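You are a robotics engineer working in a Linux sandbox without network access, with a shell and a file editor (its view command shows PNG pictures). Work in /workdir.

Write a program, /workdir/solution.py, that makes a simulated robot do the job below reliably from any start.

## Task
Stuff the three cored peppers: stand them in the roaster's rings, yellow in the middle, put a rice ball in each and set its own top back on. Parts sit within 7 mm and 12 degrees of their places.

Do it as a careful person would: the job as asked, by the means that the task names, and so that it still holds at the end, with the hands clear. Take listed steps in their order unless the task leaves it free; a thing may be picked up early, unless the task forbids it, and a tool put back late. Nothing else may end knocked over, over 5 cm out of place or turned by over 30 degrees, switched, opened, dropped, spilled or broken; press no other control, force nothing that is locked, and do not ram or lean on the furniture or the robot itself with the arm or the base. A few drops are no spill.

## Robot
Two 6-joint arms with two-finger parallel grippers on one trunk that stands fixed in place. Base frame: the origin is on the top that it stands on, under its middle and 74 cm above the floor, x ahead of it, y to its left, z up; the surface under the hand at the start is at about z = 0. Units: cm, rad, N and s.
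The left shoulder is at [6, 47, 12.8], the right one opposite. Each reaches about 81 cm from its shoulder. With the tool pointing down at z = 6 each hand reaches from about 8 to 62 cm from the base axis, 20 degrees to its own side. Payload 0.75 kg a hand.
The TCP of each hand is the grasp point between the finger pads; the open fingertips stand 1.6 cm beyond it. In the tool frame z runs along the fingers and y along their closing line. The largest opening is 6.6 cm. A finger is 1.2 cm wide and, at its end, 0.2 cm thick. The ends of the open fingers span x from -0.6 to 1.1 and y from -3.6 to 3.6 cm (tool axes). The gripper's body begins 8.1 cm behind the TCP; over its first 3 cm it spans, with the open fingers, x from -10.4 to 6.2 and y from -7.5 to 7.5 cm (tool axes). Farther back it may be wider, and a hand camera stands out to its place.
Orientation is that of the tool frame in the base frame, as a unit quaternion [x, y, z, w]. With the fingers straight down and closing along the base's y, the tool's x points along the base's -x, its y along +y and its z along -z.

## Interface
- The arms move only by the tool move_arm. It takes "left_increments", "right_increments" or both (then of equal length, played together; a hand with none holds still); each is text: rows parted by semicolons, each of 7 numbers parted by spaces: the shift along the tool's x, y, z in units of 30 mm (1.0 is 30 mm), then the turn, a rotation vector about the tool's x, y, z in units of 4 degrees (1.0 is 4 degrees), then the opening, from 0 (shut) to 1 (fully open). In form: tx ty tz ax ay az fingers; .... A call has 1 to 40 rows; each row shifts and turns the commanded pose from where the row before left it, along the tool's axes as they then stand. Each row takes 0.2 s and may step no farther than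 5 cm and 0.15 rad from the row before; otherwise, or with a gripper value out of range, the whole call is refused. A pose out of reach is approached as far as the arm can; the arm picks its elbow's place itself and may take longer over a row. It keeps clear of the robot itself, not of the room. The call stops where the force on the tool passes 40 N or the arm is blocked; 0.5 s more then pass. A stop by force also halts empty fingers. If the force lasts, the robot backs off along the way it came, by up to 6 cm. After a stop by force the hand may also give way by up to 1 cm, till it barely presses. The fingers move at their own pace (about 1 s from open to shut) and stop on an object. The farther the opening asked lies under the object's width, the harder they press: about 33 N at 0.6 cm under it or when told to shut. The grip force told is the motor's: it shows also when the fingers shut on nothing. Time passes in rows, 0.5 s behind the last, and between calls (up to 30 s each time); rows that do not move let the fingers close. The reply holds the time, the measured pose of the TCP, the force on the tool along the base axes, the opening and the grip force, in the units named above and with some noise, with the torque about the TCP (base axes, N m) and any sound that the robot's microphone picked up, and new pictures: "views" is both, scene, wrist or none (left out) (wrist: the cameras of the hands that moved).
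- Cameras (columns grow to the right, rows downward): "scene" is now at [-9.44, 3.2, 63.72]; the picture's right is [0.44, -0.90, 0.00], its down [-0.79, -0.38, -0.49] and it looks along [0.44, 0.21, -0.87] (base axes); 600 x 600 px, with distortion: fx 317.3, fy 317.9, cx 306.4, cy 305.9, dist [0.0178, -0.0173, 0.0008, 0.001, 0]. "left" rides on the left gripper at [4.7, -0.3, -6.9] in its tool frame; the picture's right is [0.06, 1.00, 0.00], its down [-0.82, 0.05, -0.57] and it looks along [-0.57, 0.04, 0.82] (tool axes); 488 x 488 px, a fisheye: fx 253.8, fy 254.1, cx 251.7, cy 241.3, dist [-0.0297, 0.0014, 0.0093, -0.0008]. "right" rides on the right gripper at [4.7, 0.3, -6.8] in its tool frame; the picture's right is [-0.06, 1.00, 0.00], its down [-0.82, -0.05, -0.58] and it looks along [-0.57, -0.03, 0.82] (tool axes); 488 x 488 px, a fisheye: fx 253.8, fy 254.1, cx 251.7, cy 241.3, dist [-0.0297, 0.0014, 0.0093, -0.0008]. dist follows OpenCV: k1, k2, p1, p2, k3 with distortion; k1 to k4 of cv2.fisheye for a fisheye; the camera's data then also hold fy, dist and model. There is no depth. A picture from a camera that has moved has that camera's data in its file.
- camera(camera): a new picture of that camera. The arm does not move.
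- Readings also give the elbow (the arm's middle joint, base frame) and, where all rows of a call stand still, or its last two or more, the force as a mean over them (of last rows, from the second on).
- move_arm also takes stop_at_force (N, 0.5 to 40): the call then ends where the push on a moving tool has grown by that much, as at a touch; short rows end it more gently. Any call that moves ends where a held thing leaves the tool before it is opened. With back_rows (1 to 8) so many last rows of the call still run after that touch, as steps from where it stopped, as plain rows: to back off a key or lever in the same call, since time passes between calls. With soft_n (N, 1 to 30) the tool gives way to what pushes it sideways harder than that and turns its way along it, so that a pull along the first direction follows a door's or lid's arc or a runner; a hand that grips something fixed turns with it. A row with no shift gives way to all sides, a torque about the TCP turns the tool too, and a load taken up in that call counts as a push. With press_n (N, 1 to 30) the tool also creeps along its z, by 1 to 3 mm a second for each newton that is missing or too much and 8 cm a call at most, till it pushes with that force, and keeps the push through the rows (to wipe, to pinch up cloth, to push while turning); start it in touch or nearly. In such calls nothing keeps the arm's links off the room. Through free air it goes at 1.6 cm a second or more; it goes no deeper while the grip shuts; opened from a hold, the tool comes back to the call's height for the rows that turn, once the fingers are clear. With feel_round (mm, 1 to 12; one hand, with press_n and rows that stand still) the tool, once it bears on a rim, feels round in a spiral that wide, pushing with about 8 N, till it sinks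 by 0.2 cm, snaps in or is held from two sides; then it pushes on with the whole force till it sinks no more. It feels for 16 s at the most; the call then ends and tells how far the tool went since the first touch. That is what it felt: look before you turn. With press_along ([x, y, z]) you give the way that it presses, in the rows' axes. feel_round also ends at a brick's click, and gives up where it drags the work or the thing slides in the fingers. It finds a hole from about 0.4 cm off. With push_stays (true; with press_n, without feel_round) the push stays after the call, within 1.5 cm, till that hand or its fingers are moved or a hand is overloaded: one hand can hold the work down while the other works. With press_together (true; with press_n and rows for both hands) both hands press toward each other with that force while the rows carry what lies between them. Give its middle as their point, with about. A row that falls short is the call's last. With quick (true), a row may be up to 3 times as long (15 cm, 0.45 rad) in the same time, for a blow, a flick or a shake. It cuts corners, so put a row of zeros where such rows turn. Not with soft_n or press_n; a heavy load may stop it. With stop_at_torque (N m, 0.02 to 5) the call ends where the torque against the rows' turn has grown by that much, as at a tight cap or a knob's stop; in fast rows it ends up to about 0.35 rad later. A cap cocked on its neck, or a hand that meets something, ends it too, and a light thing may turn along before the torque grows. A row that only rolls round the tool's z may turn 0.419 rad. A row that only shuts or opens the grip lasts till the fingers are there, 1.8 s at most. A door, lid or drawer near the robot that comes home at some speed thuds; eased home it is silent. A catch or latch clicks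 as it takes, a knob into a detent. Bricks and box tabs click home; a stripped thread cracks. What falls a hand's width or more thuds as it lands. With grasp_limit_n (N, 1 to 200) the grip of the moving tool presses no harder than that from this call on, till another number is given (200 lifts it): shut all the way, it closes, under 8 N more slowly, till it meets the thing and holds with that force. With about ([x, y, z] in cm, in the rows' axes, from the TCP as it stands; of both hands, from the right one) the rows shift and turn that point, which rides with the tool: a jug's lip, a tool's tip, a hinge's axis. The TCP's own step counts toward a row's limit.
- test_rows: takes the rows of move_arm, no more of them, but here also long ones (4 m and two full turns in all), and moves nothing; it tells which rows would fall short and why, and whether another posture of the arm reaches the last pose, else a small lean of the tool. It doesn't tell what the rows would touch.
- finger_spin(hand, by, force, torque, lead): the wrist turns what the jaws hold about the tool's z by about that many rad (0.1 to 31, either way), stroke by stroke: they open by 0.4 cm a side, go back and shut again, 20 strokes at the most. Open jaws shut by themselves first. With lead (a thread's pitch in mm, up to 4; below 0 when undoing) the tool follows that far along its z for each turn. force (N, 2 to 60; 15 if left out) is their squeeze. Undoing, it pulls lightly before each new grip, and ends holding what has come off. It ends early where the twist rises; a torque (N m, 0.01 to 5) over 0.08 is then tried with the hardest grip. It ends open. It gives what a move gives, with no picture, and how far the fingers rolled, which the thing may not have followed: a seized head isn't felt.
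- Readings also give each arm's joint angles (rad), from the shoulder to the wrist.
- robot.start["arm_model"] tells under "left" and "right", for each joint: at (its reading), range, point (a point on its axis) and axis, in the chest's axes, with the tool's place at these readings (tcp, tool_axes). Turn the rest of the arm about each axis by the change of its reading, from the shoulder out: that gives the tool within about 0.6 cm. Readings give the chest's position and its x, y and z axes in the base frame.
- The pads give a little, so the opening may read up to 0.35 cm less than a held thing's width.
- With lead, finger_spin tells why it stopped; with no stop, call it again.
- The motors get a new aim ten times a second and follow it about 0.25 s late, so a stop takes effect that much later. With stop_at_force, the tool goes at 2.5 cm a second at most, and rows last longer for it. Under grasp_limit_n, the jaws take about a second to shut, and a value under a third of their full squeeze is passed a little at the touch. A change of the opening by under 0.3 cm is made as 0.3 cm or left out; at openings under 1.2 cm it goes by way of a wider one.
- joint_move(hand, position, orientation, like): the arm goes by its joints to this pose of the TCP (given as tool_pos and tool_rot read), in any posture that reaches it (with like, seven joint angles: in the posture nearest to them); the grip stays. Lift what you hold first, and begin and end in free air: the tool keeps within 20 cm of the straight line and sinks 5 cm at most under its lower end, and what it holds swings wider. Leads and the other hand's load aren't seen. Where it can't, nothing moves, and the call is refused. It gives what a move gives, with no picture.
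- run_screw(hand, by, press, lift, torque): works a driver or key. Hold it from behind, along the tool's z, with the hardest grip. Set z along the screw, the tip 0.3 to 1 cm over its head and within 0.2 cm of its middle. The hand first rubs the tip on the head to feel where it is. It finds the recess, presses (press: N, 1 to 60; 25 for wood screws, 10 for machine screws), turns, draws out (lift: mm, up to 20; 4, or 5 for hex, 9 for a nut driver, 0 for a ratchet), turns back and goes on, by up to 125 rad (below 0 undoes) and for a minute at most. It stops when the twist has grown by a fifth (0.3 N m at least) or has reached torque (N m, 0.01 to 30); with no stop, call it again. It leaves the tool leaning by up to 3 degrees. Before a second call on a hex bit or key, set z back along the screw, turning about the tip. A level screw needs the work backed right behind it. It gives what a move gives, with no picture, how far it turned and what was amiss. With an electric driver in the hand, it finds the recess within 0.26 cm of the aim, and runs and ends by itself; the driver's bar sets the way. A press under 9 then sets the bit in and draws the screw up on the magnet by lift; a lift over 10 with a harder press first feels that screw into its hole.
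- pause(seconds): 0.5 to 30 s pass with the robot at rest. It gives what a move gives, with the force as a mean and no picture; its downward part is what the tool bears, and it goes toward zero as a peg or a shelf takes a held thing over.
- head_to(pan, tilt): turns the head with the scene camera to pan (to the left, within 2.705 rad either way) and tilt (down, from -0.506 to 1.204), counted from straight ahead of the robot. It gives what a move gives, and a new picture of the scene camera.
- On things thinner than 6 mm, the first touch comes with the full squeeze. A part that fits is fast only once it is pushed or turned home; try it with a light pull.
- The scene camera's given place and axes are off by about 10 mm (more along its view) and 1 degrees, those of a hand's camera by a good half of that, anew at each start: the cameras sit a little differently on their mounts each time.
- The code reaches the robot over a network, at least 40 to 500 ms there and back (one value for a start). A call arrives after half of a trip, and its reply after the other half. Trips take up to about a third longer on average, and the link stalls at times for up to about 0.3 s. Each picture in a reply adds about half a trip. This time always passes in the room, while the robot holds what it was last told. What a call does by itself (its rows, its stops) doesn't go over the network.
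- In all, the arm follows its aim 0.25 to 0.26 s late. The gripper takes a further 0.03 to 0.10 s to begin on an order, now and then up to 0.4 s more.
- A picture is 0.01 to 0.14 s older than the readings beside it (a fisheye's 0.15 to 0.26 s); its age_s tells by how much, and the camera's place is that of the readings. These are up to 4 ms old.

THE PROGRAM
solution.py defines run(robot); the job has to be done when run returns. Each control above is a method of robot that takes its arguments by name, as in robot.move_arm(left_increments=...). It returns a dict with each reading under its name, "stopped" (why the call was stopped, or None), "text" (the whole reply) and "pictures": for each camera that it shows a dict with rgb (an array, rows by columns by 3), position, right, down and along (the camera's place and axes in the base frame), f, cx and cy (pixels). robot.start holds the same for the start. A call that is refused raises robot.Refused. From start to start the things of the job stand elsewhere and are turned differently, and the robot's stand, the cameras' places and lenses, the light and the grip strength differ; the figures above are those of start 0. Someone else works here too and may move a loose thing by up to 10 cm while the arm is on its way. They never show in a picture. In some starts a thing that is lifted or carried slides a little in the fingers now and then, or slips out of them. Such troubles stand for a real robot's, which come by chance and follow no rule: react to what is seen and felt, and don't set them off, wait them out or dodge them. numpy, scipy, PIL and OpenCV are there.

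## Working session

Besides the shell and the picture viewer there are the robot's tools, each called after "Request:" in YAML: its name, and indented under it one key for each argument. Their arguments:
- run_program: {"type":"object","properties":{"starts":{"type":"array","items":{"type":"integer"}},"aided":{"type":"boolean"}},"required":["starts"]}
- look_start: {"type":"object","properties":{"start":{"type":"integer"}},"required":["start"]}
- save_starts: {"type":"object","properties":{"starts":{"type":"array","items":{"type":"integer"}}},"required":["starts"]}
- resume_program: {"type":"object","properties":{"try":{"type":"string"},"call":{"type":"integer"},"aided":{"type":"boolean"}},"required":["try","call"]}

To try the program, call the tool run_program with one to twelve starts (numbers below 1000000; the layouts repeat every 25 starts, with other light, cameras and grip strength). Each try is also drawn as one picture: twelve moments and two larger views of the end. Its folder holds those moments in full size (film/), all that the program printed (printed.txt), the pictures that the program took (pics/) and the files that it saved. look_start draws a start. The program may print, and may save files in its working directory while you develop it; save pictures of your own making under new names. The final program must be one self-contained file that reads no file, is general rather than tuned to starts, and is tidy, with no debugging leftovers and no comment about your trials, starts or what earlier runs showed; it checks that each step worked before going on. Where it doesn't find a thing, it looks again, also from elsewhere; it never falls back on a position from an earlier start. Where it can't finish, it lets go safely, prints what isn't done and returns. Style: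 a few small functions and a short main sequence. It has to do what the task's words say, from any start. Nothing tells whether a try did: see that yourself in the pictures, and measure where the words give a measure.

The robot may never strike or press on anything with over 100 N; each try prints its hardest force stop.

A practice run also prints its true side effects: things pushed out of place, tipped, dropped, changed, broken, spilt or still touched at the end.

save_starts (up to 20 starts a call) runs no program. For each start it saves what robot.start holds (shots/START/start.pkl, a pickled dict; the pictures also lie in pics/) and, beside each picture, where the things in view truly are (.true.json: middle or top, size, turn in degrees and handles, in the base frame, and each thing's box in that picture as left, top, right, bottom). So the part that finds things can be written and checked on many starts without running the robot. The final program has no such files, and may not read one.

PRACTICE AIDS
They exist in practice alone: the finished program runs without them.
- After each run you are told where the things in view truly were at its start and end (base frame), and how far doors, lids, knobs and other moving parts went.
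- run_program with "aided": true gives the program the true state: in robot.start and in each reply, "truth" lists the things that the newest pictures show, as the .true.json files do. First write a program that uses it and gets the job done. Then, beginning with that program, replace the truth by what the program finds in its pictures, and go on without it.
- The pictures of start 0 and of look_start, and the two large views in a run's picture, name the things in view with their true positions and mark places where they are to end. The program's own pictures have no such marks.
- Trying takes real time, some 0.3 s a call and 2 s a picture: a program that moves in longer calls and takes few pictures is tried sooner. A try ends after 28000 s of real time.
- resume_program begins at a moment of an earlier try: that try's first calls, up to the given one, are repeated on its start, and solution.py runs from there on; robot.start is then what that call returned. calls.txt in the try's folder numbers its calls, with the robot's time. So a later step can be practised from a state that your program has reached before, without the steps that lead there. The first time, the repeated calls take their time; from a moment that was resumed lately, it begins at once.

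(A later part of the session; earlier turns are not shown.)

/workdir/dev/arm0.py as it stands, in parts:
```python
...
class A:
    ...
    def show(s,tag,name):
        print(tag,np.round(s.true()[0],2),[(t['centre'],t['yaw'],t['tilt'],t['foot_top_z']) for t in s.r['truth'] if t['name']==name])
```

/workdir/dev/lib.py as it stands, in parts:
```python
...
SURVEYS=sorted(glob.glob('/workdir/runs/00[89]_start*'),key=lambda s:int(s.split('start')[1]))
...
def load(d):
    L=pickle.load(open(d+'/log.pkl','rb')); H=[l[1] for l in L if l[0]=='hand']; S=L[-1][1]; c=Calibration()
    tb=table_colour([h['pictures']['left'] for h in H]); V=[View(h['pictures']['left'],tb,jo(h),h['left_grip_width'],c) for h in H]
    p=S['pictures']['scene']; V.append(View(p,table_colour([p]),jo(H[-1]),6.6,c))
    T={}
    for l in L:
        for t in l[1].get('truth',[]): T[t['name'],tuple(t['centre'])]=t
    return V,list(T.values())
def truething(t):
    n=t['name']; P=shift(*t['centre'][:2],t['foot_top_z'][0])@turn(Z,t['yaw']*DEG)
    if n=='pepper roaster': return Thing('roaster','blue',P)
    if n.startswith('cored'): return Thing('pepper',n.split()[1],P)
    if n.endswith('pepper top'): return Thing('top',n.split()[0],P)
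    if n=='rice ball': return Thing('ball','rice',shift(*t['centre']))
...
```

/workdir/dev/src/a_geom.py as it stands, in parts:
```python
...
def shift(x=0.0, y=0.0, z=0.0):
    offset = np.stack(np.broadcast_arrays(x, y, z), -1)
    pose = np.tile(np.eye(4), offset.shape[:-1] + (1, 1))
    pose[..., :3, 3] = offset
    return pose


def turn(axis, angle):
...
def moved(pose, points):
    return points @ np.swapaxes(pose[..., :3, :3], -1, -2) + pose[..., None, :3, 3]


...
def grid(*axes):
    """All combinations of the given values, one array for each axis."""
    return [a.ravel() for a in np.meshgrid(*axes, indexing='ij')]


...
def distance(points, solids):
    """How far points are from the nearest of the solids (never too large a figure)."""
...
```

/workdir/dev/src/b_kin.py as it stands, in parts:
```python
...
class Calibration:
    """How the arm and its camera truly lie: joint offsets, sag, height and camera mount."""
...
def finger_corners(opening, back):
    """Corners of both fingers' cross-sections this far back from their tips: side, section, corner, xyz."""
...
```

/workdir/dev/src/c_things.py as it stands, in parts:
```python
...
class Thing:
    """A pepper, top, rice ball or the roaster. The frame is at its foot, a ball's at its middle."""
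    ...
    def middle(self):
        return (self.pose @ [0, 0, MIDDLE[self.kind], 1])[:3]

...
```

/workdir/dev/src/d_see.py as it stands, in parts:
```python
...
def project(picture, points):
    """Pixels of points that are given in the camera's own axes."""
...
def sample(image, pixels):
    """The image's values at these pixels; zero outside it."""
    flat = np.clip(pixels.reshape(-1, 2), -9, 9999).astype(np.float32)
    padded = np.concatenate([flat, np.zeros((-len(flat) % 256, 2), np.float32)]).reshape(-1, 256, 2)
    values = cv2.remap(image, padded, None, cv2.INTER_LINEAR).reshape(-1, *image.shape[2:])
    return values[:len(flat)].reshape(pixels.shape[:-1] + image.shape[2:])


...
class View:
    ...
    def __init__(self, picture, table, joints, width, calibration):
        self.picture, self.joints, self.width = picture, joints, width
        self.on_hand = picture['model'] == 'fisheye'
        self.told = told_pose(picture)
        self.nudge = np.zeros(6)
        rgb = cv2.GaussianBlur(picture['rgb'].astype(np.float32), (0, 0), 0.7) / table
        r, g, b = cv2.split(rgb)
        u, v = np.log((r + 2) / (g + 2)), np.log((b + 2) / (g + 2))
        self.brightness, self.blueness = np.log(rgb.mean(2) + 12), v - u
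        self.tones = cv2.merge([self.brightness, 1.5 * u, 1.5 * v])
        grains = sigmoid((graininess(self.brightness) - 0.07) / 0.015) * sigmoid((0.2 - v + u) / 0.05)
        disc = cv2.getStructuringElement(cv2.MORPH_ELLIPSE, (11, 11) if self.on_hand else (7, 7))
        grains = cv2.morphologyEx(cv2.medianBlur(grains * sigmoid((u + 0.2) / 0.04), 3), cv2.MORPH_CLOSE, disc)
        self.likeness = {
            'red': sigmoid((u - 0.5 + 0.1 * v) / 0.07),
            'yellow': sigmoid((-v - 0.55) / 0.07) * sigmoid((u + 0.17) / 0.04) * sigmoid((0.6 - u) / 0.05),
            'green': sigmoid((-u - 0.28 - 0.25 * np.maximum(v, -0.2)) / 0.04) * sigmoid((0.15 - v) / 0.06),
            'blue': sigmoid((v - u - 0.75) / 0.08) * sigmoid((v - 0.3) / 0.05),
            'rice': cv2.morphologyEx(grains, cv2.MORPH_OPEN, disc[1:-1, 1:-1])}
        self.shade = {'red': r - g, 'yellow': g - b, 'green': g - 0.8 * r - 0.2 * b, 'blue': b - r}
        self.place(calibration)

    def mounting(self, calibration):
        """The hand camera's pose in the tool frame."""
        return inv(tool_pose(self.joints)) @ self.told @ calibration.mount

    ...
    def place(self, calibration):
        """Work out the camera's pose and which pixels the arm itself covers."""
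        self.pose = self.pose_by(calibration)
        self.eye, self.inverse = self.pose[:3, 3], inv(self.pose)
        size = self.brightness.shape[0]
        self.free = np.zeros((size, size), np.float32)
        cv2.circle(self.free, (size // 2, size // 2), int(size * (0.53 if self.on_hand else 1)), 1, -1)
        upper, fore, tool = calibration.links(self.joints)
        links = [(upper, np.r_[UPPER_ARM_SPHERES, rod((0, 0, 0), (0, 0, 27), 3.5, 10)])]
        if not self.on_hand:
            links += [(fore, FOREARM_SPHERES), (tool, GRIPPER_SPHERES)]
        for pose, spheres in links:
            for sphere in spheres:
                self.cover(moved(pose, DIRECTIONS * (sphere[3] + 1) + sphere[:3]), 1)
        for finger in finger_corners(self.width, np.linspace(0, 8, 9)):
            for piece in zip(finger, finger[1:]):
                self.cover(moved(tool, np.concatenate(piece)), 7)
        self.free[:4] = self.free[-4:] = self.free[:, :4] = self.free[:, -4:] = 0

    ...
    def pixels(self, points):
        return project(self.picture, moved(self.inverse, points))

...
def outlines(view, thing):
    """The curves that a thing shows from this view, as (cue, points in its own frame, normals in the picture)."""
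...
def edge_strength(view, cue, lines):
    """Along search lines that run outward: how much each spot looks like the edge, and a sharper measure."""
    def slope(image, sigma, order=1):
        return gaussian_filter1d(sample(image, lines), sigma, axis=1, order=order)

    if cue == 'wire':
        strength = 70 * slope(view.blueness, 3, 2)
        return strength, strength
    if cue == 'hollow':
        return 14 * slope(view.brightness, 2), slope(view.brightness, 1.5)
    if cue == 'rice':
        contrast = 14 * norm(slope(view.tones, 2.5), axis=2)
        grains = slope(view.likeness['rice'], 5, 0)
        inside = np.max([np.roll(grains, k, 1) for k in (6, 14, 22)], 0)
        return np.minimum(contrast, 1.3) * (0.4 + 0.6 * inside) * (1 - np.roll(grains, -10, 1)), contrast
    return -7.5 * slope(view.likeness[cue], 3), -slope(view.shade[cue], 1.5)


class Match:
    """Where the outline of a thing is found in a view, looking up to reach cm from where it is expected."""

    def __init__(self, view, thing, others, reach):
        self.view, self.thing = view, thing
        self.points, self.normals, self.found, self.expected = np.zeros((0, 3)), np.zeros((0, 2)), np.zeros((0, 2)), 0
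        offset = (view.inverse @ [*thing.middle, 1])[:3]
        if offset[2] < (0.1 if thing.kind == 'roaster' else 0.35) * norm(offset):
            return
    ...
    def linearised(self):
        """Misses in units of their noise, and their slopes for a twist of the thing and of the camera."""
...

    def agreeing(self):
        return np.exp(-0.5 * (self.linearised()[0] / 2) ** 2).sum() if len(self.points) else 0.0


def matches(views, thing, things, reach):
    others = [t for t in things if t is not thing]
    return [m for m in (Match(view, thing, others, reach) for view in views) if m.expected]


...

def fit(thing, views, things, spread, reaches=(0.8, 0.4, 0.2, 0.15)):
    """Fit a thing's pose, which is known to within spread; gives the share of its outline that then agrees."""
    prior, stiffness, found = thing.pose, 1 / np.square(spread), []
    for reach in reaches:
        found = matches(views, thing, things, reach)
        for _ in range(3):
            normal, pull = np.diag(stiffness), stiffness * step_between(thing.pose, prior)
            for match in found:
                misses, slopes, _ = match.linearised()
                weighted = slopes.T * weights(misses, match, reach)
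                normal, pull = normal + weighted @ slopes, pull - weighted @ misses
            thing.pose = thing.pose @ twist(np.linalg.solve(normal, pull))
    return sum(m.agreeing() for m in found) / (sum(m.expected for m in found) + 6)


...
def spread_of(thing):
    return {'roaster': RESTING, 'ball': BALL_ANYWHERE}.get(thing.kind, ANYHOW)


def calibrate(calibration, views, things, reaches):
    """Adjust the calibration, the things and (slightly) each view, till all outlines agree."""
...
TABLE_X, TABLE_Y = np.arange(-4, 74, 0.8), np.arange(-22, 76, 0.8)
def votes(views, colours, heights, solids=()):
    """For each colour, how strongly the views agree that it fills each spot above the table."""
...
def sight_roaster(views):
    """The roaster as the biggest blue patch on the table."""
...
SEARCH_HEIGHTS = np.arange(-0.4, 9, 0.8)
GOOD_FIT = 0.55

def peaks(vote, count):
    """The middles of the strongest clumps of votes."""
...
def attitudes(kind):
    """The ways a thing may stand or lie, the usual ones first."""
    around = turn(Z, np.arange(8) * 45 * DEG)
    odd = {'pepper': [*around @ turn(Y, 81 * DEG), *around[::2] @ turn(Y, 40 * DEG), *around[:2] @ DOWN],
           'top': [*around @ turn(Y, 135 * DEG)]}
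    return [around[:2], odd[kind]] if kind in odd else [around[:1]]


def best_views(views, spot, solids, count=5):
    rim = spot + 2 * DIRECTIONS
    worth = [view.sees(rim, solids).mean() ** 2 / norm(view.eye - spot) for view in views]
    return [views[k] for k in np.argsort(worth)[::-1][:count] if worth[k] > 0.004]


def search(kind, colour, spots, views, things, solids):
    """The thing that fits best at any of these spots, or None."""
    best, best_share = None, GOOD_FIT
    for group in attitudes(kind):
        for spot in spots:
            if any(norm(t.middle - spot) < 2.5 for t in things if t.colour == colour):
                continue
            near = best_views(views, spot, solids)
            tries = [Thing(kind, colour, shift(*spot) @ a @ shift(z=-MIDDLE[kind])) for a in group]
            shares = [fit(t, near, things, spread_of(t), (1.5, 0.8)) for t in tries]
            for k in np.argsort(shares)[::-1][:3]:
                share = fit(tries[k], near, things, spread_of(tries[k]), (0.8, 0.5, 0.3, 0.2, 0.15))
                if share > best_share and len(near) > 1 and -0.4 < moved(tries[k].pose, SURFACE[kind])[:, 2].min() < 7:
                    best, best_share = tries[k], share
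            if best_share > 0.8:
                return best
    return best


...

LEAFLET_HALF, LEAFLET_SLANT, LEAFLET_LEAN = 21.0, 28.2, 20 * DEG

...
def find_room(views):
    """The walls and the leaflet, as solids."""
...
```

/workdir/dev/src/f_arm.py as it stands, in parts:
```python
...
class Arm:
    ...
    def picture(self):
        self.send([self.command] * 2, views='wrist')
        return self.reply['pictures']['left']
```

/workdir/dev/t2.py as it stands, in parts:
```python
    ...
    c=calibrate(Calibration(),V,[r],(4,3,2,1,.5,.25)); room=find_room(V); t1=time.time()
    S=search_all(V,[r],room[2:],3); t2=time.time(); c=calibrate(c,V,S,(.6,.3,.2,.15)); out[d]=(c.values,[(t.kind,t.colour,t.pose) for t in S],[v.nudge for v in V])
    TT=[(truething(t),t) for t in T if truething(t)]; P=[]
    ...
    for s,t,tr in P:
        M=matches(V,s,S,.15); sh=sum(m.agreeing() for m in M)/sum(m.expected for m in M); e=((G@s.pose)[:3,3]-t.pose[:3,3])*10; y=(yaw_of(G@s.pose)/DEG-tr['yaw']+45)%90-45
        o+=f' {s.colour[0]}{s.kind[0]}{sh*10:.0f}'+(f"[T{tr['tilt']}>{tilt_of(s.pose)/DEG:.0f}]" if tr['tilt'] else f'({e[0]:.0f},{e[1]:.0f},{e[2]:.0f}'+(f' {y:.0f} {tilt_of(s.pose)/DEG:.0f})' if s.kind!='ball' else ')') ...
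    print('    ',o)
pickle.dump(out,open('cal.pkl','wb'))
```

```bash
cd /workdir/dev; cat > t3.py <<'E'
from lib import *
rows=[]
for s in (3,5,17,20,24):
    d=[x for x in SURVEYS if x.endswith(f'start{s}')][0]; V,T=load(d); r=sight_roaster(V); c=calibrate(Calibration(),V,[r],(4,3,2,1,.5,.25))
    t=[truething(t) for t in T if t['name']=='green pepper top'][0]; room=find_room(V)
    vote=votes(V,['green'],SEARCH_HEIGHTS,room[2:])['green']; print(s,t.middle,np.array(peaks(vote,5)).round().tolist(),len(best_views(V,t.middle,room[2:])))
    a=[];b=[]
    for v in (best_views(V,t.middle,room[2:])*3)[:5]:
        q=v.pixels(t.middle[None])[0]; cr=lambda im:cv2.resize(cv2.getRectSubPix(np.ascontiguousarray(im,np.float32),(90,90),tuple(map(float,q))),(150,150),interpolation=cv2.INTER_CUBIC)
        a.append(cr(v.picture['rgb'][...,::-1]*1.6)); b.append(cr(np.stack([100*(v.free<.5),v.likeness['green']*255,0*v.free],-1)))
    rows.append(np.hstack(a+b))
cv2.imwrite('t.png',np.vstack(rows).clip(0,255).astype(np.uint8))
E
python t3.py
```

```text
3 [29.7 36.9  0.7] [[30.0, 37.0, 1.0], [14.0, 59.0, 2.0], [17.0, 57.0, 5.0], [11.0, 61.0, 0.0], [17.0, 60.0, 4.0]] 5
5 [64.8 49.   0.7] [[42.0, 47.0, 5.0], [64.0, 48.0, 1.0], [45.0, 49.0, 2.0], [61.0, 48.0, 4.0], [42.0, 50.0, 4.0]] 5
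17 [42.4 46.1  1.7] [[30.0, 55.0, 4.0], [42.0, 47.0, 1.0], [30.0, 58.0, 1.0], [27.0, 56.0, 3.0], [42.0, 44.0, 2.0]] 5
20 [46.6 13.4  0.7] [[27.0, 57.0, 2.0], [46.0, 13.0, 0.0], [28.0, 54.0, 4.0], [30.0, 56.0, 5.0], [25.0, 60.0, 0.0]] 5
24 [38.4 39.2  1.7] [[43.0, 23.0, 4.0], [39.0, 40.0, 1.0], [44.0, 26.0, 4.0], [46.0, 23.0, 4.0], [43.0, 20.0, 4.0]] 5
```

View /workdir/dev/t.png

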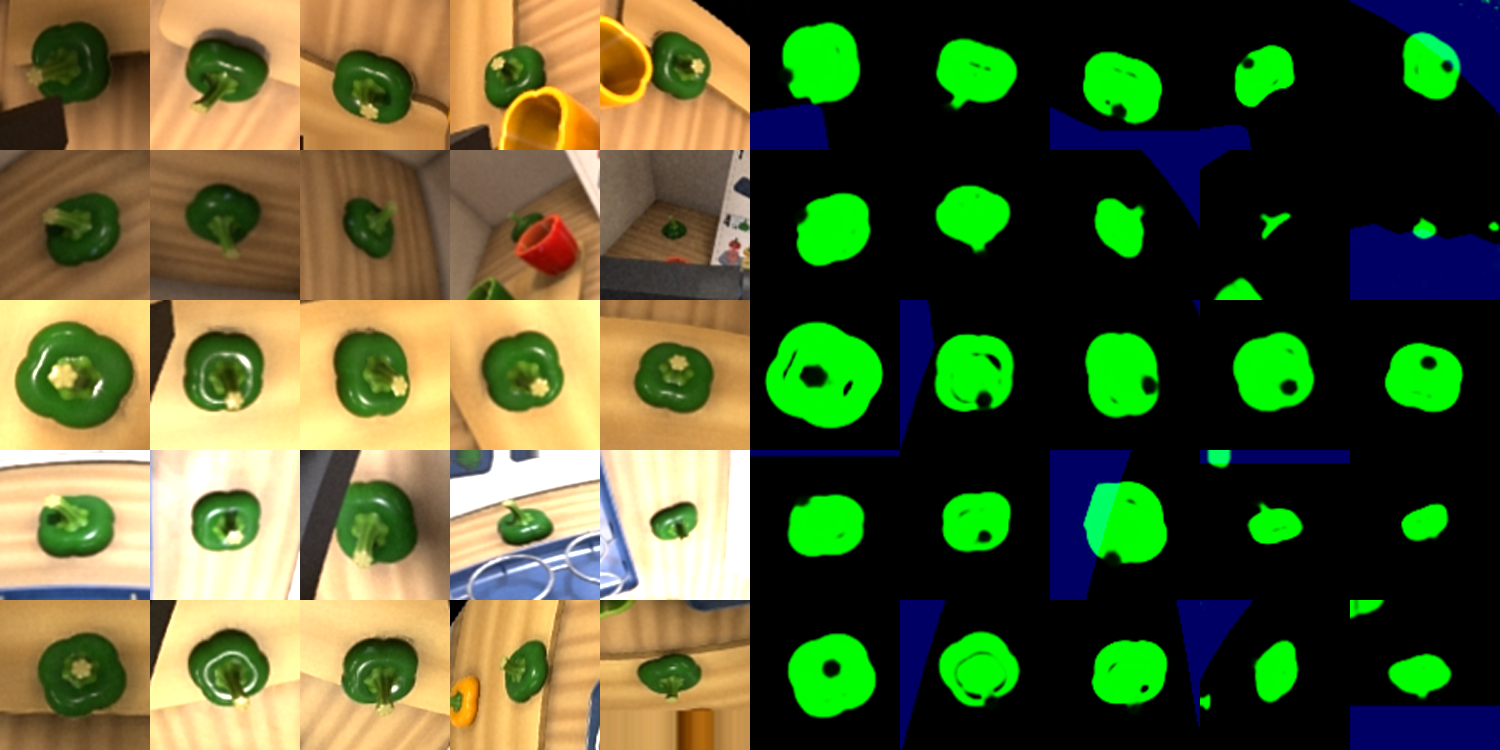

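```bash
cd /workdir/dev/src
python - <<'E'
s=open('d_see.py').read()
i=s.index('def search(kind'); j=s.index('LEAFLET_HALF, ')
s=s[:i]+'''def possible(thing, things):
    """Whether a thing could be where it was fitted: above the table, and not inside another."""
    points = moved(thing.pose, np.r_[SURFACE[thing.kind], STEM[:32 * (thing.kind == 'top')] * [0.4, 0.4, 1]])
    rivals = [t.body for t in things if t.colour == thing.colour and t is not thing]
    return -0.6 < points[:, 2].min() < 7 and distance(points, rivals).min() > -0.7


def search(kind, colour, spots, views, things, solids, slack):
    """The thing that fits best at any of these spots, or None."""
    best, best_share = None, GOOD_FIT
    for rarity, group in enumerate(attitudes(kind)):
        for spot in spots:
            near = best_views(views, spot, solids)
            if len(near) < 2 or distance(spot, [t.body for t in things if t.colour == colour]) < 0:
                continue
            tries = [Thing(kind, colour, shift(*spot) @ a @ shift(z=-MIDDLE[kind])) for a in group]
            shares = [fit(t, near, things, spread_of(t), (1.5, 0.8), 3) for t in tries]
            for thing in [tries[k] for k in np.argsort(shares)[::-1][:3]]:
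                reaches = np.maximum((0.8, 0.5, 0.3, 0.2), 0.2 * slack)
                share = fit(thing, near, things, spread_of(thing), reaches, slack) - 0.04 * rarity
                if share > best_share and possible(thing, things):
                    best, best_share = thing, share
            if best_share > 0.76:
                return best
    return best


def search_all(views, things, solids, balls, slack=1):
    """These things together with whatever else of the job shows in the views."""
    things = list(things)
    vote = votes(views, [*COLOURS, 'rice'], SEARCH_HEIGHTS, solids)
    for kind, colour in [*itertools.product(('pepper', 'top'), COLOURS), *[('ball', 'rice')] * balls]:
        same = [t for t in things if t.colour == colour]
        if sum(t.kind == kind for t in same) < (balls if kind == 'ball' else 1):
            unexplained = distance(SEARCH_SPOTS, [t.body for t in same]) > 0.3
            spots = peaks(vote[colour] * unexplained.reshape(vote[colour].shape), 4)
            thing = search(kind, colour, spots, views, things, solids, slack)
            things += [thing] if thing else []
    return things


'''+s[j:]
s=s.replace("GOOD_FIT = 0.55","SEARCH_SPOTS = box(TABLE_X, TABLE_Y, SEARCH_HEIGHTS)\nGOOD_FIT = 0.5")
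s=s.replace("def fit(thing, views, things, spread, reaches=(0.8, 0.4, 0.2, 0.15)):","def fit(thing, views, things, spread, reaches=(0.8, 0.4, 0.2, 0.15), slack=1):")
s=s.replace("sum(m.agreeing() for m in found) / (sum(m.expected for m in found) + 6)","sum(m.agreeing(slack) for m in found) / (sum(m.expected for m in found) + 4 * len(views))")
s=s.replace("def agreeing(self):","def agreeing(self, slack=1):").replace("(self.linearised()[0] / 2) ** 2","(self.linearised()[0] / (2 * slack)) ** 2")
open('d_see.py','w').write(s)
E
cd ..; python - <<'E'
s=open('t2.py').read()
s=s.replace("S=search_all(V,[r],room[2:],3); t2=time.time(); c=calibrate(c,V,S,(.6,.3,.2,.15));","S=search_all(V,[r],room[2:],0,4); n1=len(S); c=calibrate(c,V,S,(2,1.2,.6,.3)); S=search_all(V,[r],room[2:],3); t2=time.time(); c=calibrate(c,V,S,(.4,.2,.15));")
s=s.replace("(4,3,2,1,.5,.25)","(4,4,3,2,1,.5)").replace("/sum(m.expected for m in M)","/max(1,sum(m.expected for m in M))")
i=s.index("    L=G@"); j=s.index("    o=''")
s=s[:i]+"    print(d[-7:],n1,len(S),f'{t1-t0:.0f} {t2-t1:.0f}s',end='')\n"+s[j:]
s=s.replace("print('    ',o)","print(o)")
open('t2.py','w').write(s)
E
python t2.py
```

```text
_start1 7 10 2 8s br7(-0,-1,-0 0 0) yp9[T81>82] rp8(-0,1,2 -1 1) gp8(-1,2,1 0 2) yt10(1,-0,1 -0 1) rt8(1,0,1 -0 1) gt9[T15>19] rb7(-0,-1,-5) rb8(1,-1,-5) rb6(-0,-1,-6)
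_start3 7 10 2 7s br8(-0,-0,0 0 0) yp9(-0,1,0 -1 1) rp9(2,1,0 1 1) gp8(-1,-0,0 -0 0) yt9[T15>15] rt9[T13>14] gt7[T20>19] rb8(-0,-0,-3) rb8(-0,-0,-3) rb8(-0,-1,-4)
_start5 7 10 2 7s br8(-1,-0,-0 1 0) yp9(-1,0,-0 -0 1) rp9(1,1,-1 0 0) gp8(-0,1,-2 0 0) yt10(-1,1,-1 -0 1) rt10(-1,0,-1 0 2) gt9(1,0,-3 1 6) rb8(0,-1,-2) rb8(0,-1,-1) rb7(1,-1,-4)
_start6 7 10 1 13s br7(1,-0,-0 -0 0) yp8(0,2,-2 -1 1) rp8[T81>81] gp6(-0,-0,-0 0 1) yt8(-0,-1,0 -0 1) rt10(0,-1,-1 -1 1) gt9[T11>16] rb8(0,-0,1) rb7(-0,0,-0) rb6(-0,0,-1)
start12 7 10 1 6s br8(0,-0,-0 0 0) yp8(-0,1,0 0 1) rp9(0,1,1 0 2) gp8(0,1,2 1 2) yt8(-0,0,0 0 1) rt8(0,-0,-0 1 3) gt9(1,-1,0 0 6) rb7(-1,-1,-4) rb8(-0,-0,-3) rb8(-0,-1,-3)
start14 7 10 1 7s br7(0,-0,0 0 0) yp9(0,0,-0 1 0) rp9[T82>82] gp8(0,1,-0 -0 1) yt10(-0,0,-0 0 1) rt9[T14>14] gt9(-0,0,-1 -0 7) rb8(-0,-0,-2) rb8(1,-1,-3) rb7(-1,-1,-2)
start16 7 10 1 5s br7(-0,-0,-0 0 0) yp9(0,0,-0 0 1) rp9(1,0,1 0 1) gp8(-2,3,-1 -4 5) yt9(-0,-0,1 -1 1) rt9[T12>13] gt9(1,-1,2 1 6) rb8(0,-1,-3) rb8(-0,-1,-3) rb7(0,-1,-4)
start17 7 10 1 7s br8(0,1,0 0 0) yp7(0,-1,-3 1 3) rp9(0,1,1 0 1) gp8(-0,2,-1 0 1) yt10(0,1,-1 0 1) rt9[T17>17] gt8(1,1,-1 -0 7) rb8(-0,-1,-4) rb8(1,-1,-5) rb7(-1,-1,-4)
start19 7 9 1 15s br7(-0,-1,-0 0 0) yp7(-0,1,-1 -1 1) rp8(1,1,-4 0 1) yt7(-0,-0,-5 0 5) rt8[T12>14] gt6(-0,-1,-2 2 11) rb7(-0,-1,-1) rb7(0,0,-1) rb6(0,0,-3)
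start20 7 10 1 6s br9(0,0,0 -0 0) yp9(-1,1,0 0 0) rp9(-0,1,0 -1 1) gp8[T23>24] yt9[T12>13] rt10(-0,1,-1 -1 2) gt8(1,1,1 3 10) rb8(-0,-0,-3) rb8(-1,-1,-2) rb7(1,-2,-4)
start24 7 10 1 5s br8(-0,-0,0 -0 0) yp9(1,1,0 -0 1) rp9(0,1,-0 0 1) gp8(0,-0,0 -1 1) yt9(-0,0,-0 1 1) rt10(0,0,0 0 1) gt8(-1,-0,1 0 5) rb9(0,-1,-3) rb8(-0,0,-3) rb8(0,-1,-3)
```

```bash
cd /workdir/dev; cat >> lib.py <<'E'
def solved(s):
    d=[x for x in SURVEYS if x.endswith(f'start{s}')][0]; V,T=load(d); cv,S,N=pickle.load(open('/workdir/dev/cal.pkl','rb'))[d]; c=Calibration(cv)
    for v,n in zip(V,N): v.nudge=n; v.place(c)
    return V,T,c,[Thing(*x) for x in S]
def crop(v,t,S,size=200):
    q=v.pixels(t.middle[None])[0]; k=size/(7.5 if t.kind!='ball' else 5.5)/(v.picture['f']/norm(v.eye-t.middle)); A=np.array([[k,0,size/2-k*q[0]],[0,k,size/2-k*q[1]]])
    im=cv2.warpAffine(cv2.convertScaleAbs(v.picture['rgb'][...,::-1],alpha=1.4),A,(size,size),flags=cv2.INTER_CUBIC)
    for _,p,_ in outlines(v,t):
        for q in v.pixels(moved(t.pose,p)): cv2.circle(im,tuple((A@[*q,1]).round().clip(-99,999).astype(int)),1,(255,255,255),-1)
    for m in matches([v],t,S,.15):
        for q in m.found: cv2.circle(im,tuple((A@[*q,1]).round().astype(int)),1,(255,0,255),-1)
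    return im
E
cat > t3.py <<'E'
from lib import *
rows=[]
for s,n in ((20,'green top'),(20,'rice ball'),(1,'rice ball'),(19,'red pepper')):
    V,T,c,S=solved(s); t=[t for t in S if t.name==n][0]
    rows.append(np.hstack([crop(v,t,S) for v in (best_views(V,t.middle,[],8)*3)[:8]]))
print(c.values/Calibration.SPREAD); print(np.array([v.nudge for v in V[:12]]).T/np.array([.04]*3+[.0025]*3)[:,None])
cv2.imwrite('t.png',np.vstack(rows))
E
python t3.py
```

```text
[ 0.88  0.15  0.01 -2.8  -0.22 -0.87 -0.06  0.39 -0.59  0.19  0.54 -0.49  0.82 -1.26 -1.15 -1.06 -0.39]
[[ 0.22  0.39  0.17 -0.   -0.   -0.21 -0.05 -0.29 -0.01 -0.11 -0.44  0.3 ]
 [-0.17  0.45  0.13 -0.23  0.28  0.27  0.03 -0.46 -0.37 -0.3   0.07  0.35]
 [-0.69  0.   -0.12 -0.39 -0.43  0.49  0.31 -0.25  0.42  0.12  0.32  0.13]
 [ 0.09 -0.56 -0.38  0.79  0.24  0.14 -0.41  0.02  0.21  0.36 -0.32 -0.42]
 [ 0.29  0.7   0.04 -0.26  0.17 -0.38 -0.3  -0.15 -0.1  -0.05 -0.32  0.14]
 [ 0.09 -0.22 -0.99  0.91  0.04 -0.21  0.14  0.09 -0.61  0.25  0.26  0.16]]
```

View /workdir/dev/t.png

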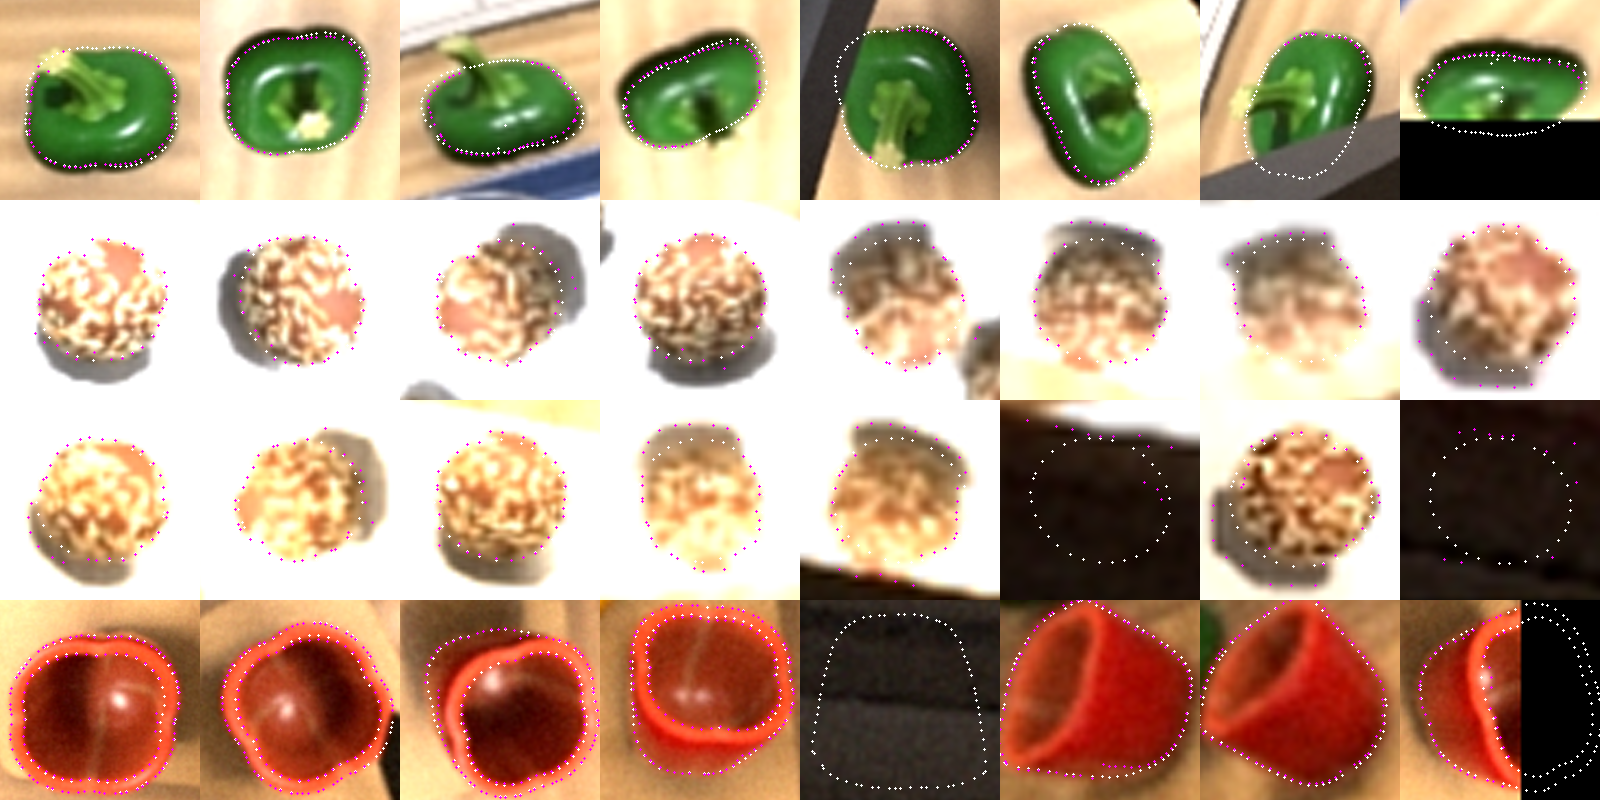

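```bash
cd /workdir/dev/src
python - <<'E'
s=open('d_see.py').read()
s=s.replace("'green': g - 0.8 * r - 0.2 * b","'green': 0.5 * g - 0.8 * r - 0.4 * b")
s=s.replace("cv2.merge([self.brightness, 1.5 * u, 1.5 * v])","cv2.merge([0.35 * self.brightness, 2 * u, 2 * v])")
s=s.replace("return np.minimum(contrast, 1.3) * (0.4 + 0.6 * inside)","return 1.3 * contrast / (contrast + 0.5) * (0.5 + 0.5 * inside)")
s=s.replace("self.free[:4] = self.free[-4:] =","self.free[:4] = self.free[-28:] =")
s=s.replace("DIRECTIONS * (sphere[3] + 1) +","DIRECTIONS * (sphere[3] + 2) +")
open('d_see.py','w').write(s)
E
cd ..; python t2.py
```

```text
_start1 7 10 2 10s br7(-0,-0,-0 0 0) yp9[T81>82] rp9(-0,1,2 -1 2) gp8(-0,1,1 1 1) yt10(0,-0,1 -0 2) rt9(0,-0,2 -0 2) gt9[T15>13] rb9(-0,-1,-4) rb8(1,-0,-4) rb8(-0,-0,-5)
_start3 7 10 2 7s br8(-0,-0,0 0 0) yp9(1,1,0 -1 1) rp9(2,0,0 0 1) gp7(-1,0,-2 0 1) yt9[T15>16] rt9[T13>13] gt10[T20>20] rb9(-0,0,-2) rb9(-1,-0,-2) rb9(-0,-0,-2)
_start5 7 10 2 7s br8(-0,-0,-0 1 0) yp9(-0,0,-0 -0 0) rp9(1,1,-1 0 0) gp8(-0,0,-2 -0 0) yt10(-0,1,-1 -0 1) rt10(-0,-0,-1 0 3) gt10(0,-0,-2 0 1) rb9(0,-1,-1) rb9(1,-1,-1) rb9(0,-0,-1)
_start6 7 9 1 12s br7(0,-0,-0 -0 0) yp9(0,2,-2 -0 1) rp8[T81>81] yt8(-0,-1,0 -0 1) rt9(0,-1,-1 -1 2) gt9[T11>11] rb8(-0,-0,0) rb9(-0,-0,-1) rb8(0,0,-0)
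start12 7 10 2 7s br8(1,0,-0 0 0) yp9(-0,1,0 0 1) rp9(0,1,2 0 3) gp8(-1,-0,1 -3 5) yt9(-0,1,1 0 1) rt9(0,-0,1 1 3) gt10(1,-0,1 0 2) rb9(-1,-1,-3) rb9(0,-0,-3) rb8(-0,-0,-2)
start14 7 10 1 10s br7(0,-0,-0 0 0) yp9(0,0,-0 1 0) rp9[T82>81] gp7(-0,1,-0 -0 1) yt10(0,0,-0 0 1) rt9[T14>14] gt10(-0,-0,-1 0 0) rb9(-1,-1,-2) rb9(-0,0,-2) rb9(1,-0,-2)
start16 7 10 2 7s br7(0,0,-0 0 0) yp9(1,0,-0 0 1) rp10(1,0,1 0 1) gp8(-4,3,-3 -2 10) yt9(1,-0,1 -1 1) rt10[T12>13] gt10(2,-1,2 0 2) rb9(-0,-1,-3) rb9(0,-0,-3) rb9(-0,-1,-2)
start17 7 10 1 10s br8(-0,1,0 0 0) yp7(0,-0,-2 1 2) rp9(-1,-0,1 -0 0) gp7(0,0,-1 0 0) yt10(1,1,-2 0 2) rt9[T17>18] gt9(0,0,-0 -0 2) rb9(0,-0,-3) rb9(-0,-1,-3) rb8(-1,-1,-4)
start19 7 9 1 10s br7(-0,-1,-0 0 0) yp8(-0,1,-1 -1 1) rp8(1,1,-4 0 1) yt8(-0,-0,-5 0 5) rt9[T12>14] gt9(-0,-1,-2 0 2) rb9(-0,-0,-1) rb8(-0,0,-1) rb8(0,0,-2)
start20 7 10 1 5s br9(0,-0,0 -0 0) yp9(-1,1,0 0 0) rp9(0,1,0 -1 0) gp8[T23>23] yt9[T12>13] rt10(-0,-0,-1 -1 2) gt10(0,0,-1 0 1) rb9(-0,0,-2) rb9(-0,-1,-2) rb9(1,-1,-2)
start24 7 10 1 7s br8(-0,-0,0 -0 0) yp9(1,1,-0 0 1) rp9(0,1,-0 0 1) gp7(-1,-0,-0 1 1) yt10(-1,-1,-0 0 1) rt10(0,-1,0 0 2) gt10(-1,0,-0 0 1) rb9(0,0,-1) rb9(0,0,-1) rb9(0,1,-1)
```

```bash
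cd /workdir/dev; cat > t3.py <<'E'
from lib import *
rows=[]
for s,n in ((6,'green pepper'),(16,'green pepper'),(19,'green pepper'),(19,'yellow top')):
    V,T,c,S=solved(s); t=[t for t in S if t.name==n]
    if t: t=t[0]
    else:
        t=[truething(t) for t in T if truething(t) and truething(t).name==n][0]; 
        if s==19: t.pose=shift(57.7,54,2.7)@turn(Z,109*DEG)@turn(Y,81*DEG)@shift(z=-2.75)
        else: print(fit(t,best_views(V,t.middle,[]),S,ANYHOW))
    vs=(best_views(V,t.middle,[],8)*4)[:5]; a=[crop(v,t,S,160) for v in vs]
    for v in vs: v.picture['rgb']=(np.stack([v.likeness[t.colour]*180]*2+[100*(v.free<.5)],-1)).astype(np.uint8)
    rows.append(np.hstack(a+[crop(v,t,S,160) for v in vs]))
cv2.imwrite('t.png',np.vstack(rows))
E
python t3.py
```

```text
0.453740813390368
```

View /workdir/dev/t.png

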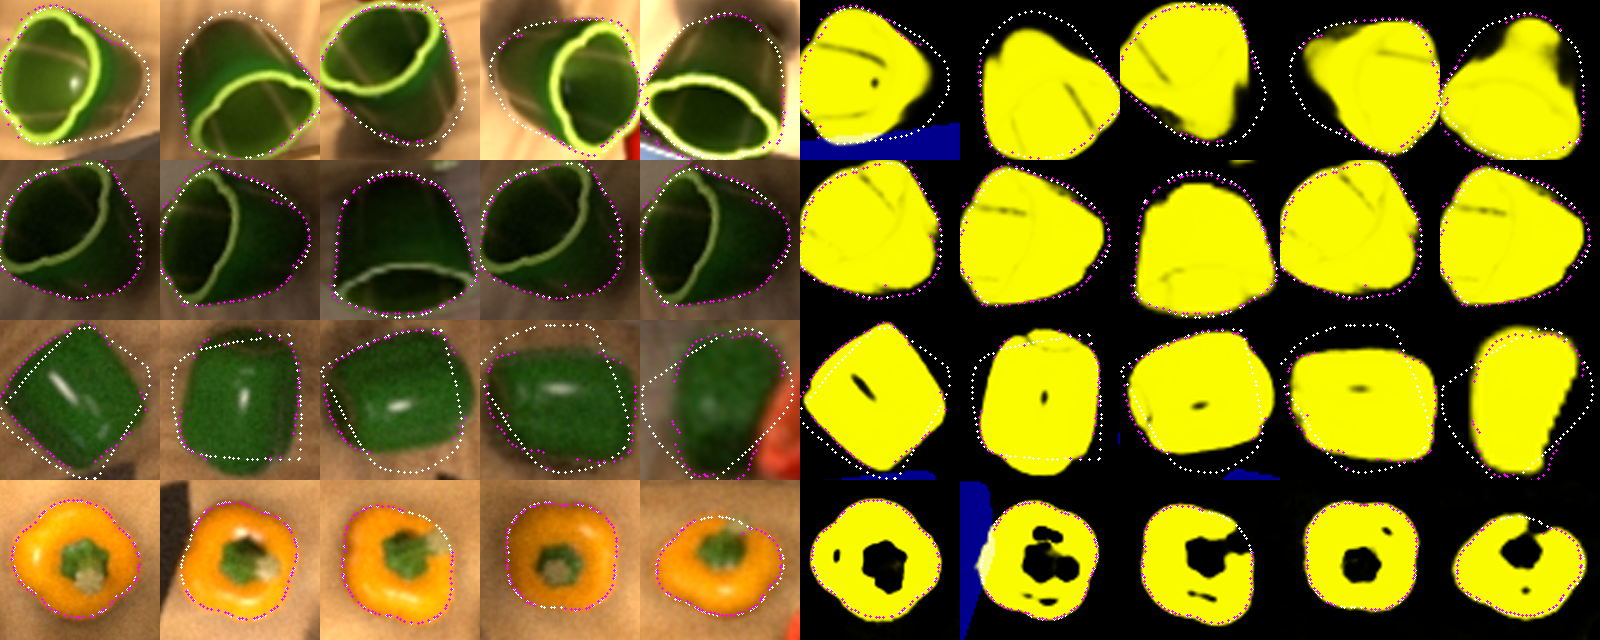

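```bash
cd /workdir/dev/src
python - <<'E'
s=open('d_see.py').read()
i=s.index("    if cue == 'rice':"); j=s.index("class Match")
s=s[:i]+'''    if cue in view.shade:
        return -7.5 * slope(view.likeness[cue], 3), -slope(view.shade[cue], 1.5)
    # Grains are patchy and green skin mirrors the table: take the best edge just beyond where they show.
    if cue == 'rice':
        contrast, likeness = 14 * norm(slope(view.tones, 2.5), axis=2), slope(view.likeness[cue], 5, 0)
        inside = 0.5 + 0.5 * np.max([np.roll(likeness, k, 1) for k in (6, 14, 22)], 0)
        return 1.3 * contrast / (contrast + 0.5) * inside * (1 - np.roll(likeness, -10, 1)), contrast
    change, likeness = norm(slope(view.rgb, 1.8, 1), axis=2), slope(view.likeness[cue], 1.5, 0)
    contrast = 18 * change / (slope(view.rgb, 4, 0).mean(2) + 8)
    inside = np.max([np.roll(likeness, k, 1) * (1 - k / 70) for k in (4, 9, 15, 22)], 0)
    return 1.5 * contrast / (contrast + 0.7) * inside * (1 - np.roll(likeness, -4, 1)), change


'''+s[j:]
s=s.replace(", 'green': 0.5 * g - 0.8 * r - 0.4 * b","").replace("        rgb = cv2.GaussianBlur(","        self.rgb = rgb = cv2.GaussianBlur(")
open('d_see.py','w').write(s)
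E
cd ..; python t2.py | cut -c1-230 | sed 's/ rb.*//'; cat > t4.py <<'E'
from lib import *
o=[]
for d in SURVEYS:
    V,T,c,S=solved(int(d.split('start')[1])); H=V[:12]; im=np.percentile([v.picture['rgb'].mean(2)/v.picture['rgb'].mean() for v in H],70,axis=0).astype(np.float32); v=H[0]
    F=finger_corners(v.width,[0,2]); row=[]
    for side in (0,1):
        P=project(v.picture,moved(inv(v.mounting(c)),F[side].reshape(-1,3))); q=P[0]; k=4; A=np.array([[k,0,72-k*q[0]],[0,k,50-k*q[1]]])
        x=cv2.cvtColor(cv2.warpAffine((im*150).clip(0,255).astype(np.uint8),A,(144,160),flags=cv2.INTER_CUBIC),cv2.COLOR_GRAY2BGR); Q=(np.c_[P,np.ones(8)]@A.T).round().astype(int)
        for a,b in((0,1),(1,2),(2,3),(3,0),(0,4),(1,5),(2,6),(3,7)): cv2.line(x,tuple(Q[a]),tuple(Q[b]),(0,0,255),1)
        row.append(x)
    o.append(np.vstack(row)); print(v.width,c.values[10:14],end=' ')
cv2.imwrite('t.png',np.hstack(o))
E
python t4.py
```

```text
_start1 7 10 2 10s br7(-0,-1,-0 0 0) yp9[T81>82] rp9(-1,1,2 -1 2) gp8(0,2,-1 0 2) yt10(0,-0,1 -0 2) rt9(-0,0,2 -0 2) gt9[T15>12]
_start3 7 10 2 5s br8(0,-0,0 0 0) yp9(1,1,0 -1 1) rp9(2,0,0 0 1) gp8(-1,0,-3 0 1) yt9[T15>16] rt9[T13>13] gt9[T20>19]
_start5 7 10 2 5s br8(-0,-0,-0 1 0) yp9(-0,0,-0 -0 0) rp9(1,1,-1 0 0) gp8(-0,-0,-2 -0 1) yt10(-1,1,-0 -0 1) rt10(-1,-0,-1 0 3) gt10(1,0,-3 0 1)
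_start6 7 10 2 12s br7(0,-0,-0 -0 0) yp9(-0,2,-2 -0 1) rp8[T81>81] gp7(0,-1,-1 -1 1) yt8(-0,-1,0 -0 1) rt10(-0,-1,-1 -1 1) gt9[T11>9]
start12 7 10 1 5s br8(0,0,-0 0 0) yp9(-0,0,0 0 1) rp9(-0,1,2 0 3) gp8(1,1,-0 2 2) yt9(-0,0,1 0 1) rt9(0,-1,1 1 3) gt10(0,-1,1 0 2)
start14 7 10 2 12s br7(0,-0,-0 0 0) yp9(0,1,-0 1 0) rp9[T82>81] gp7(0,-0,-1 0 0) yt10(0,0,-0 0 1) rt9[T14>14] gt10(-0,0,-1 0 1)
start16 7 10 2 9s br7(0,0,-0 0 0) yp9(0,-0,-0 0 1) rp10(1,0,1 0 1) gp8(-4,4,-4 -0 10) yt9(1,-1,1 -1 1) rt10[T12>13] gt10(1,-1,2 0 3)
start17 7 10 2 8s br8(-0,1,0 0 0) yp7(0,-0,-2 1 2) rp9(-0,-0,1 -0 0) gp8(-1,-1,-3 1 2) yt10(1,1,-1 0 2) rt9[T17>17] gt9(1,1,-0 -0 2)
start19 7 9 2 12s br7(-0,-1,-0 0 0) yp8(-0,1,-1 -1 1) rp8(1,1,-4 0 1) yt8(-0,-1,-5 0 5) rt9[T12>14] gt9(-0,-1,-2 -0 1)
start20 7 10 1 6s br9(0,-0,0 -0 0) yp9(-1,1,0 0 0) rp9(0,1,0 -1 0) gp8[T23>23] yt9[T12>13] rt10(-0,-0,-1 -1 3) gt10(-0,0,-1 1 1)
start24 7 10 2 8s br8(-0,-0,0 -0 0) yp9(1,0,0 -0 1) rp9(0,1,-0 0 1) gp7(-1,-1,-1 1 1) yt10(-1,-1,0 0 1) rt10(0,-1,0 0 2) gt9(-1,1,-0 0 2)
6.61 [ 0.19  0.57 -0.16 -0.83] 6.6 [-0.01  0.13 -0.24  1.68] 6.6 [-0.04 -0.22  0.63  0.73] 6.6 [ 0.07 -0.16  0.39 -0.54] 6.6 [ 0.15 -0.21  0.29 -0.57] 6.6 [ 0.03  0.08 -0.09 -0.29] 6.6 [-0.02  0.21  0.08  0.02] 6.6 [-0.13 -0.05 -0.2  -0.55] 6.6 [ 0.14 -0.27  0.48 -0.71] 6.59 [0.14 0.08 0.65 0.11] 6.59 [-0.16  0.16 -0.06 -0.01] 
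```

View /workdir/dev/t.png

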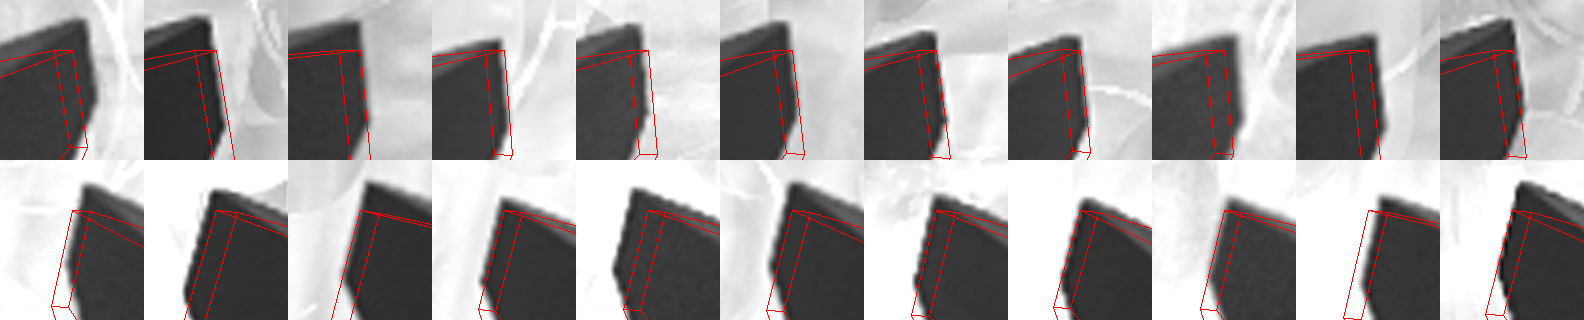

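```bash
cd /workdir/dev; cat > t4.py <<'E'
from lib import *
from scipy.optimize import least_squares
o=[]
for d in SURVEYS:
    V,T,c,S=solved(int(d.split('start')[1])); H=V[:12]; im=np.percentile([v.rgb.mean(2) for v in H],70,axis=0).astype(np.float32); v=H[0]; Mi=inv(v.mounting(c)); row=[]
    for side in (-1,1):
        q=project(v.picture,moved(Mi,np.array([[.7,side*3.3,1.7]])))[0]
        P=q+np.stack(grid(np.arange(-32,32,.25),np.arange(-32,32,.25)),1); b=sample(im,P); dark=P[b<np.percentile(b,[10,85]).mean()]
        for dr in ([-side*.7,-1],[-side,.12]):
            p=dark[np.argmax(dark@dr)]
            x=least_squares(lambda x:project(v.picture,moved(Mi,np.array([[x[0],side*3.3,x[1]]])))[0]-p,[0.,1.6]).x; row+=list(x)
    o.append(row)
o=np.array(o); print(o.mean(0),o.std(0)); print((o[:,:4]+o[:,4:]).T/2)
E
python t4.py
```

```text
[ 0.81  1.64 -0.2   1.71  0.78  1.64 -0.23  1.66] [0.11 0.21 0.14 0.22 0.12 0.2  0.14 0.21]
[[ 0.88  0.81  0.86  0.72  0.79  0.88  0.74  0.73  0.65  0.75  0.9 ]
 [ 1.68  1.63  1.61  1.56  1.7   1.63  1.65  1.59  1.78  1.58  1.61]
 [-0.14 -0.2  -0.13 -0.29 -0.24 -0.12 -0.25 -0.32 -0.34 -0.22 -0.11]
 [ 1.75  1.65  1.62  1.62  1.77  1.69  1.69  1.63  1.81  1.63  1.66]]
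```

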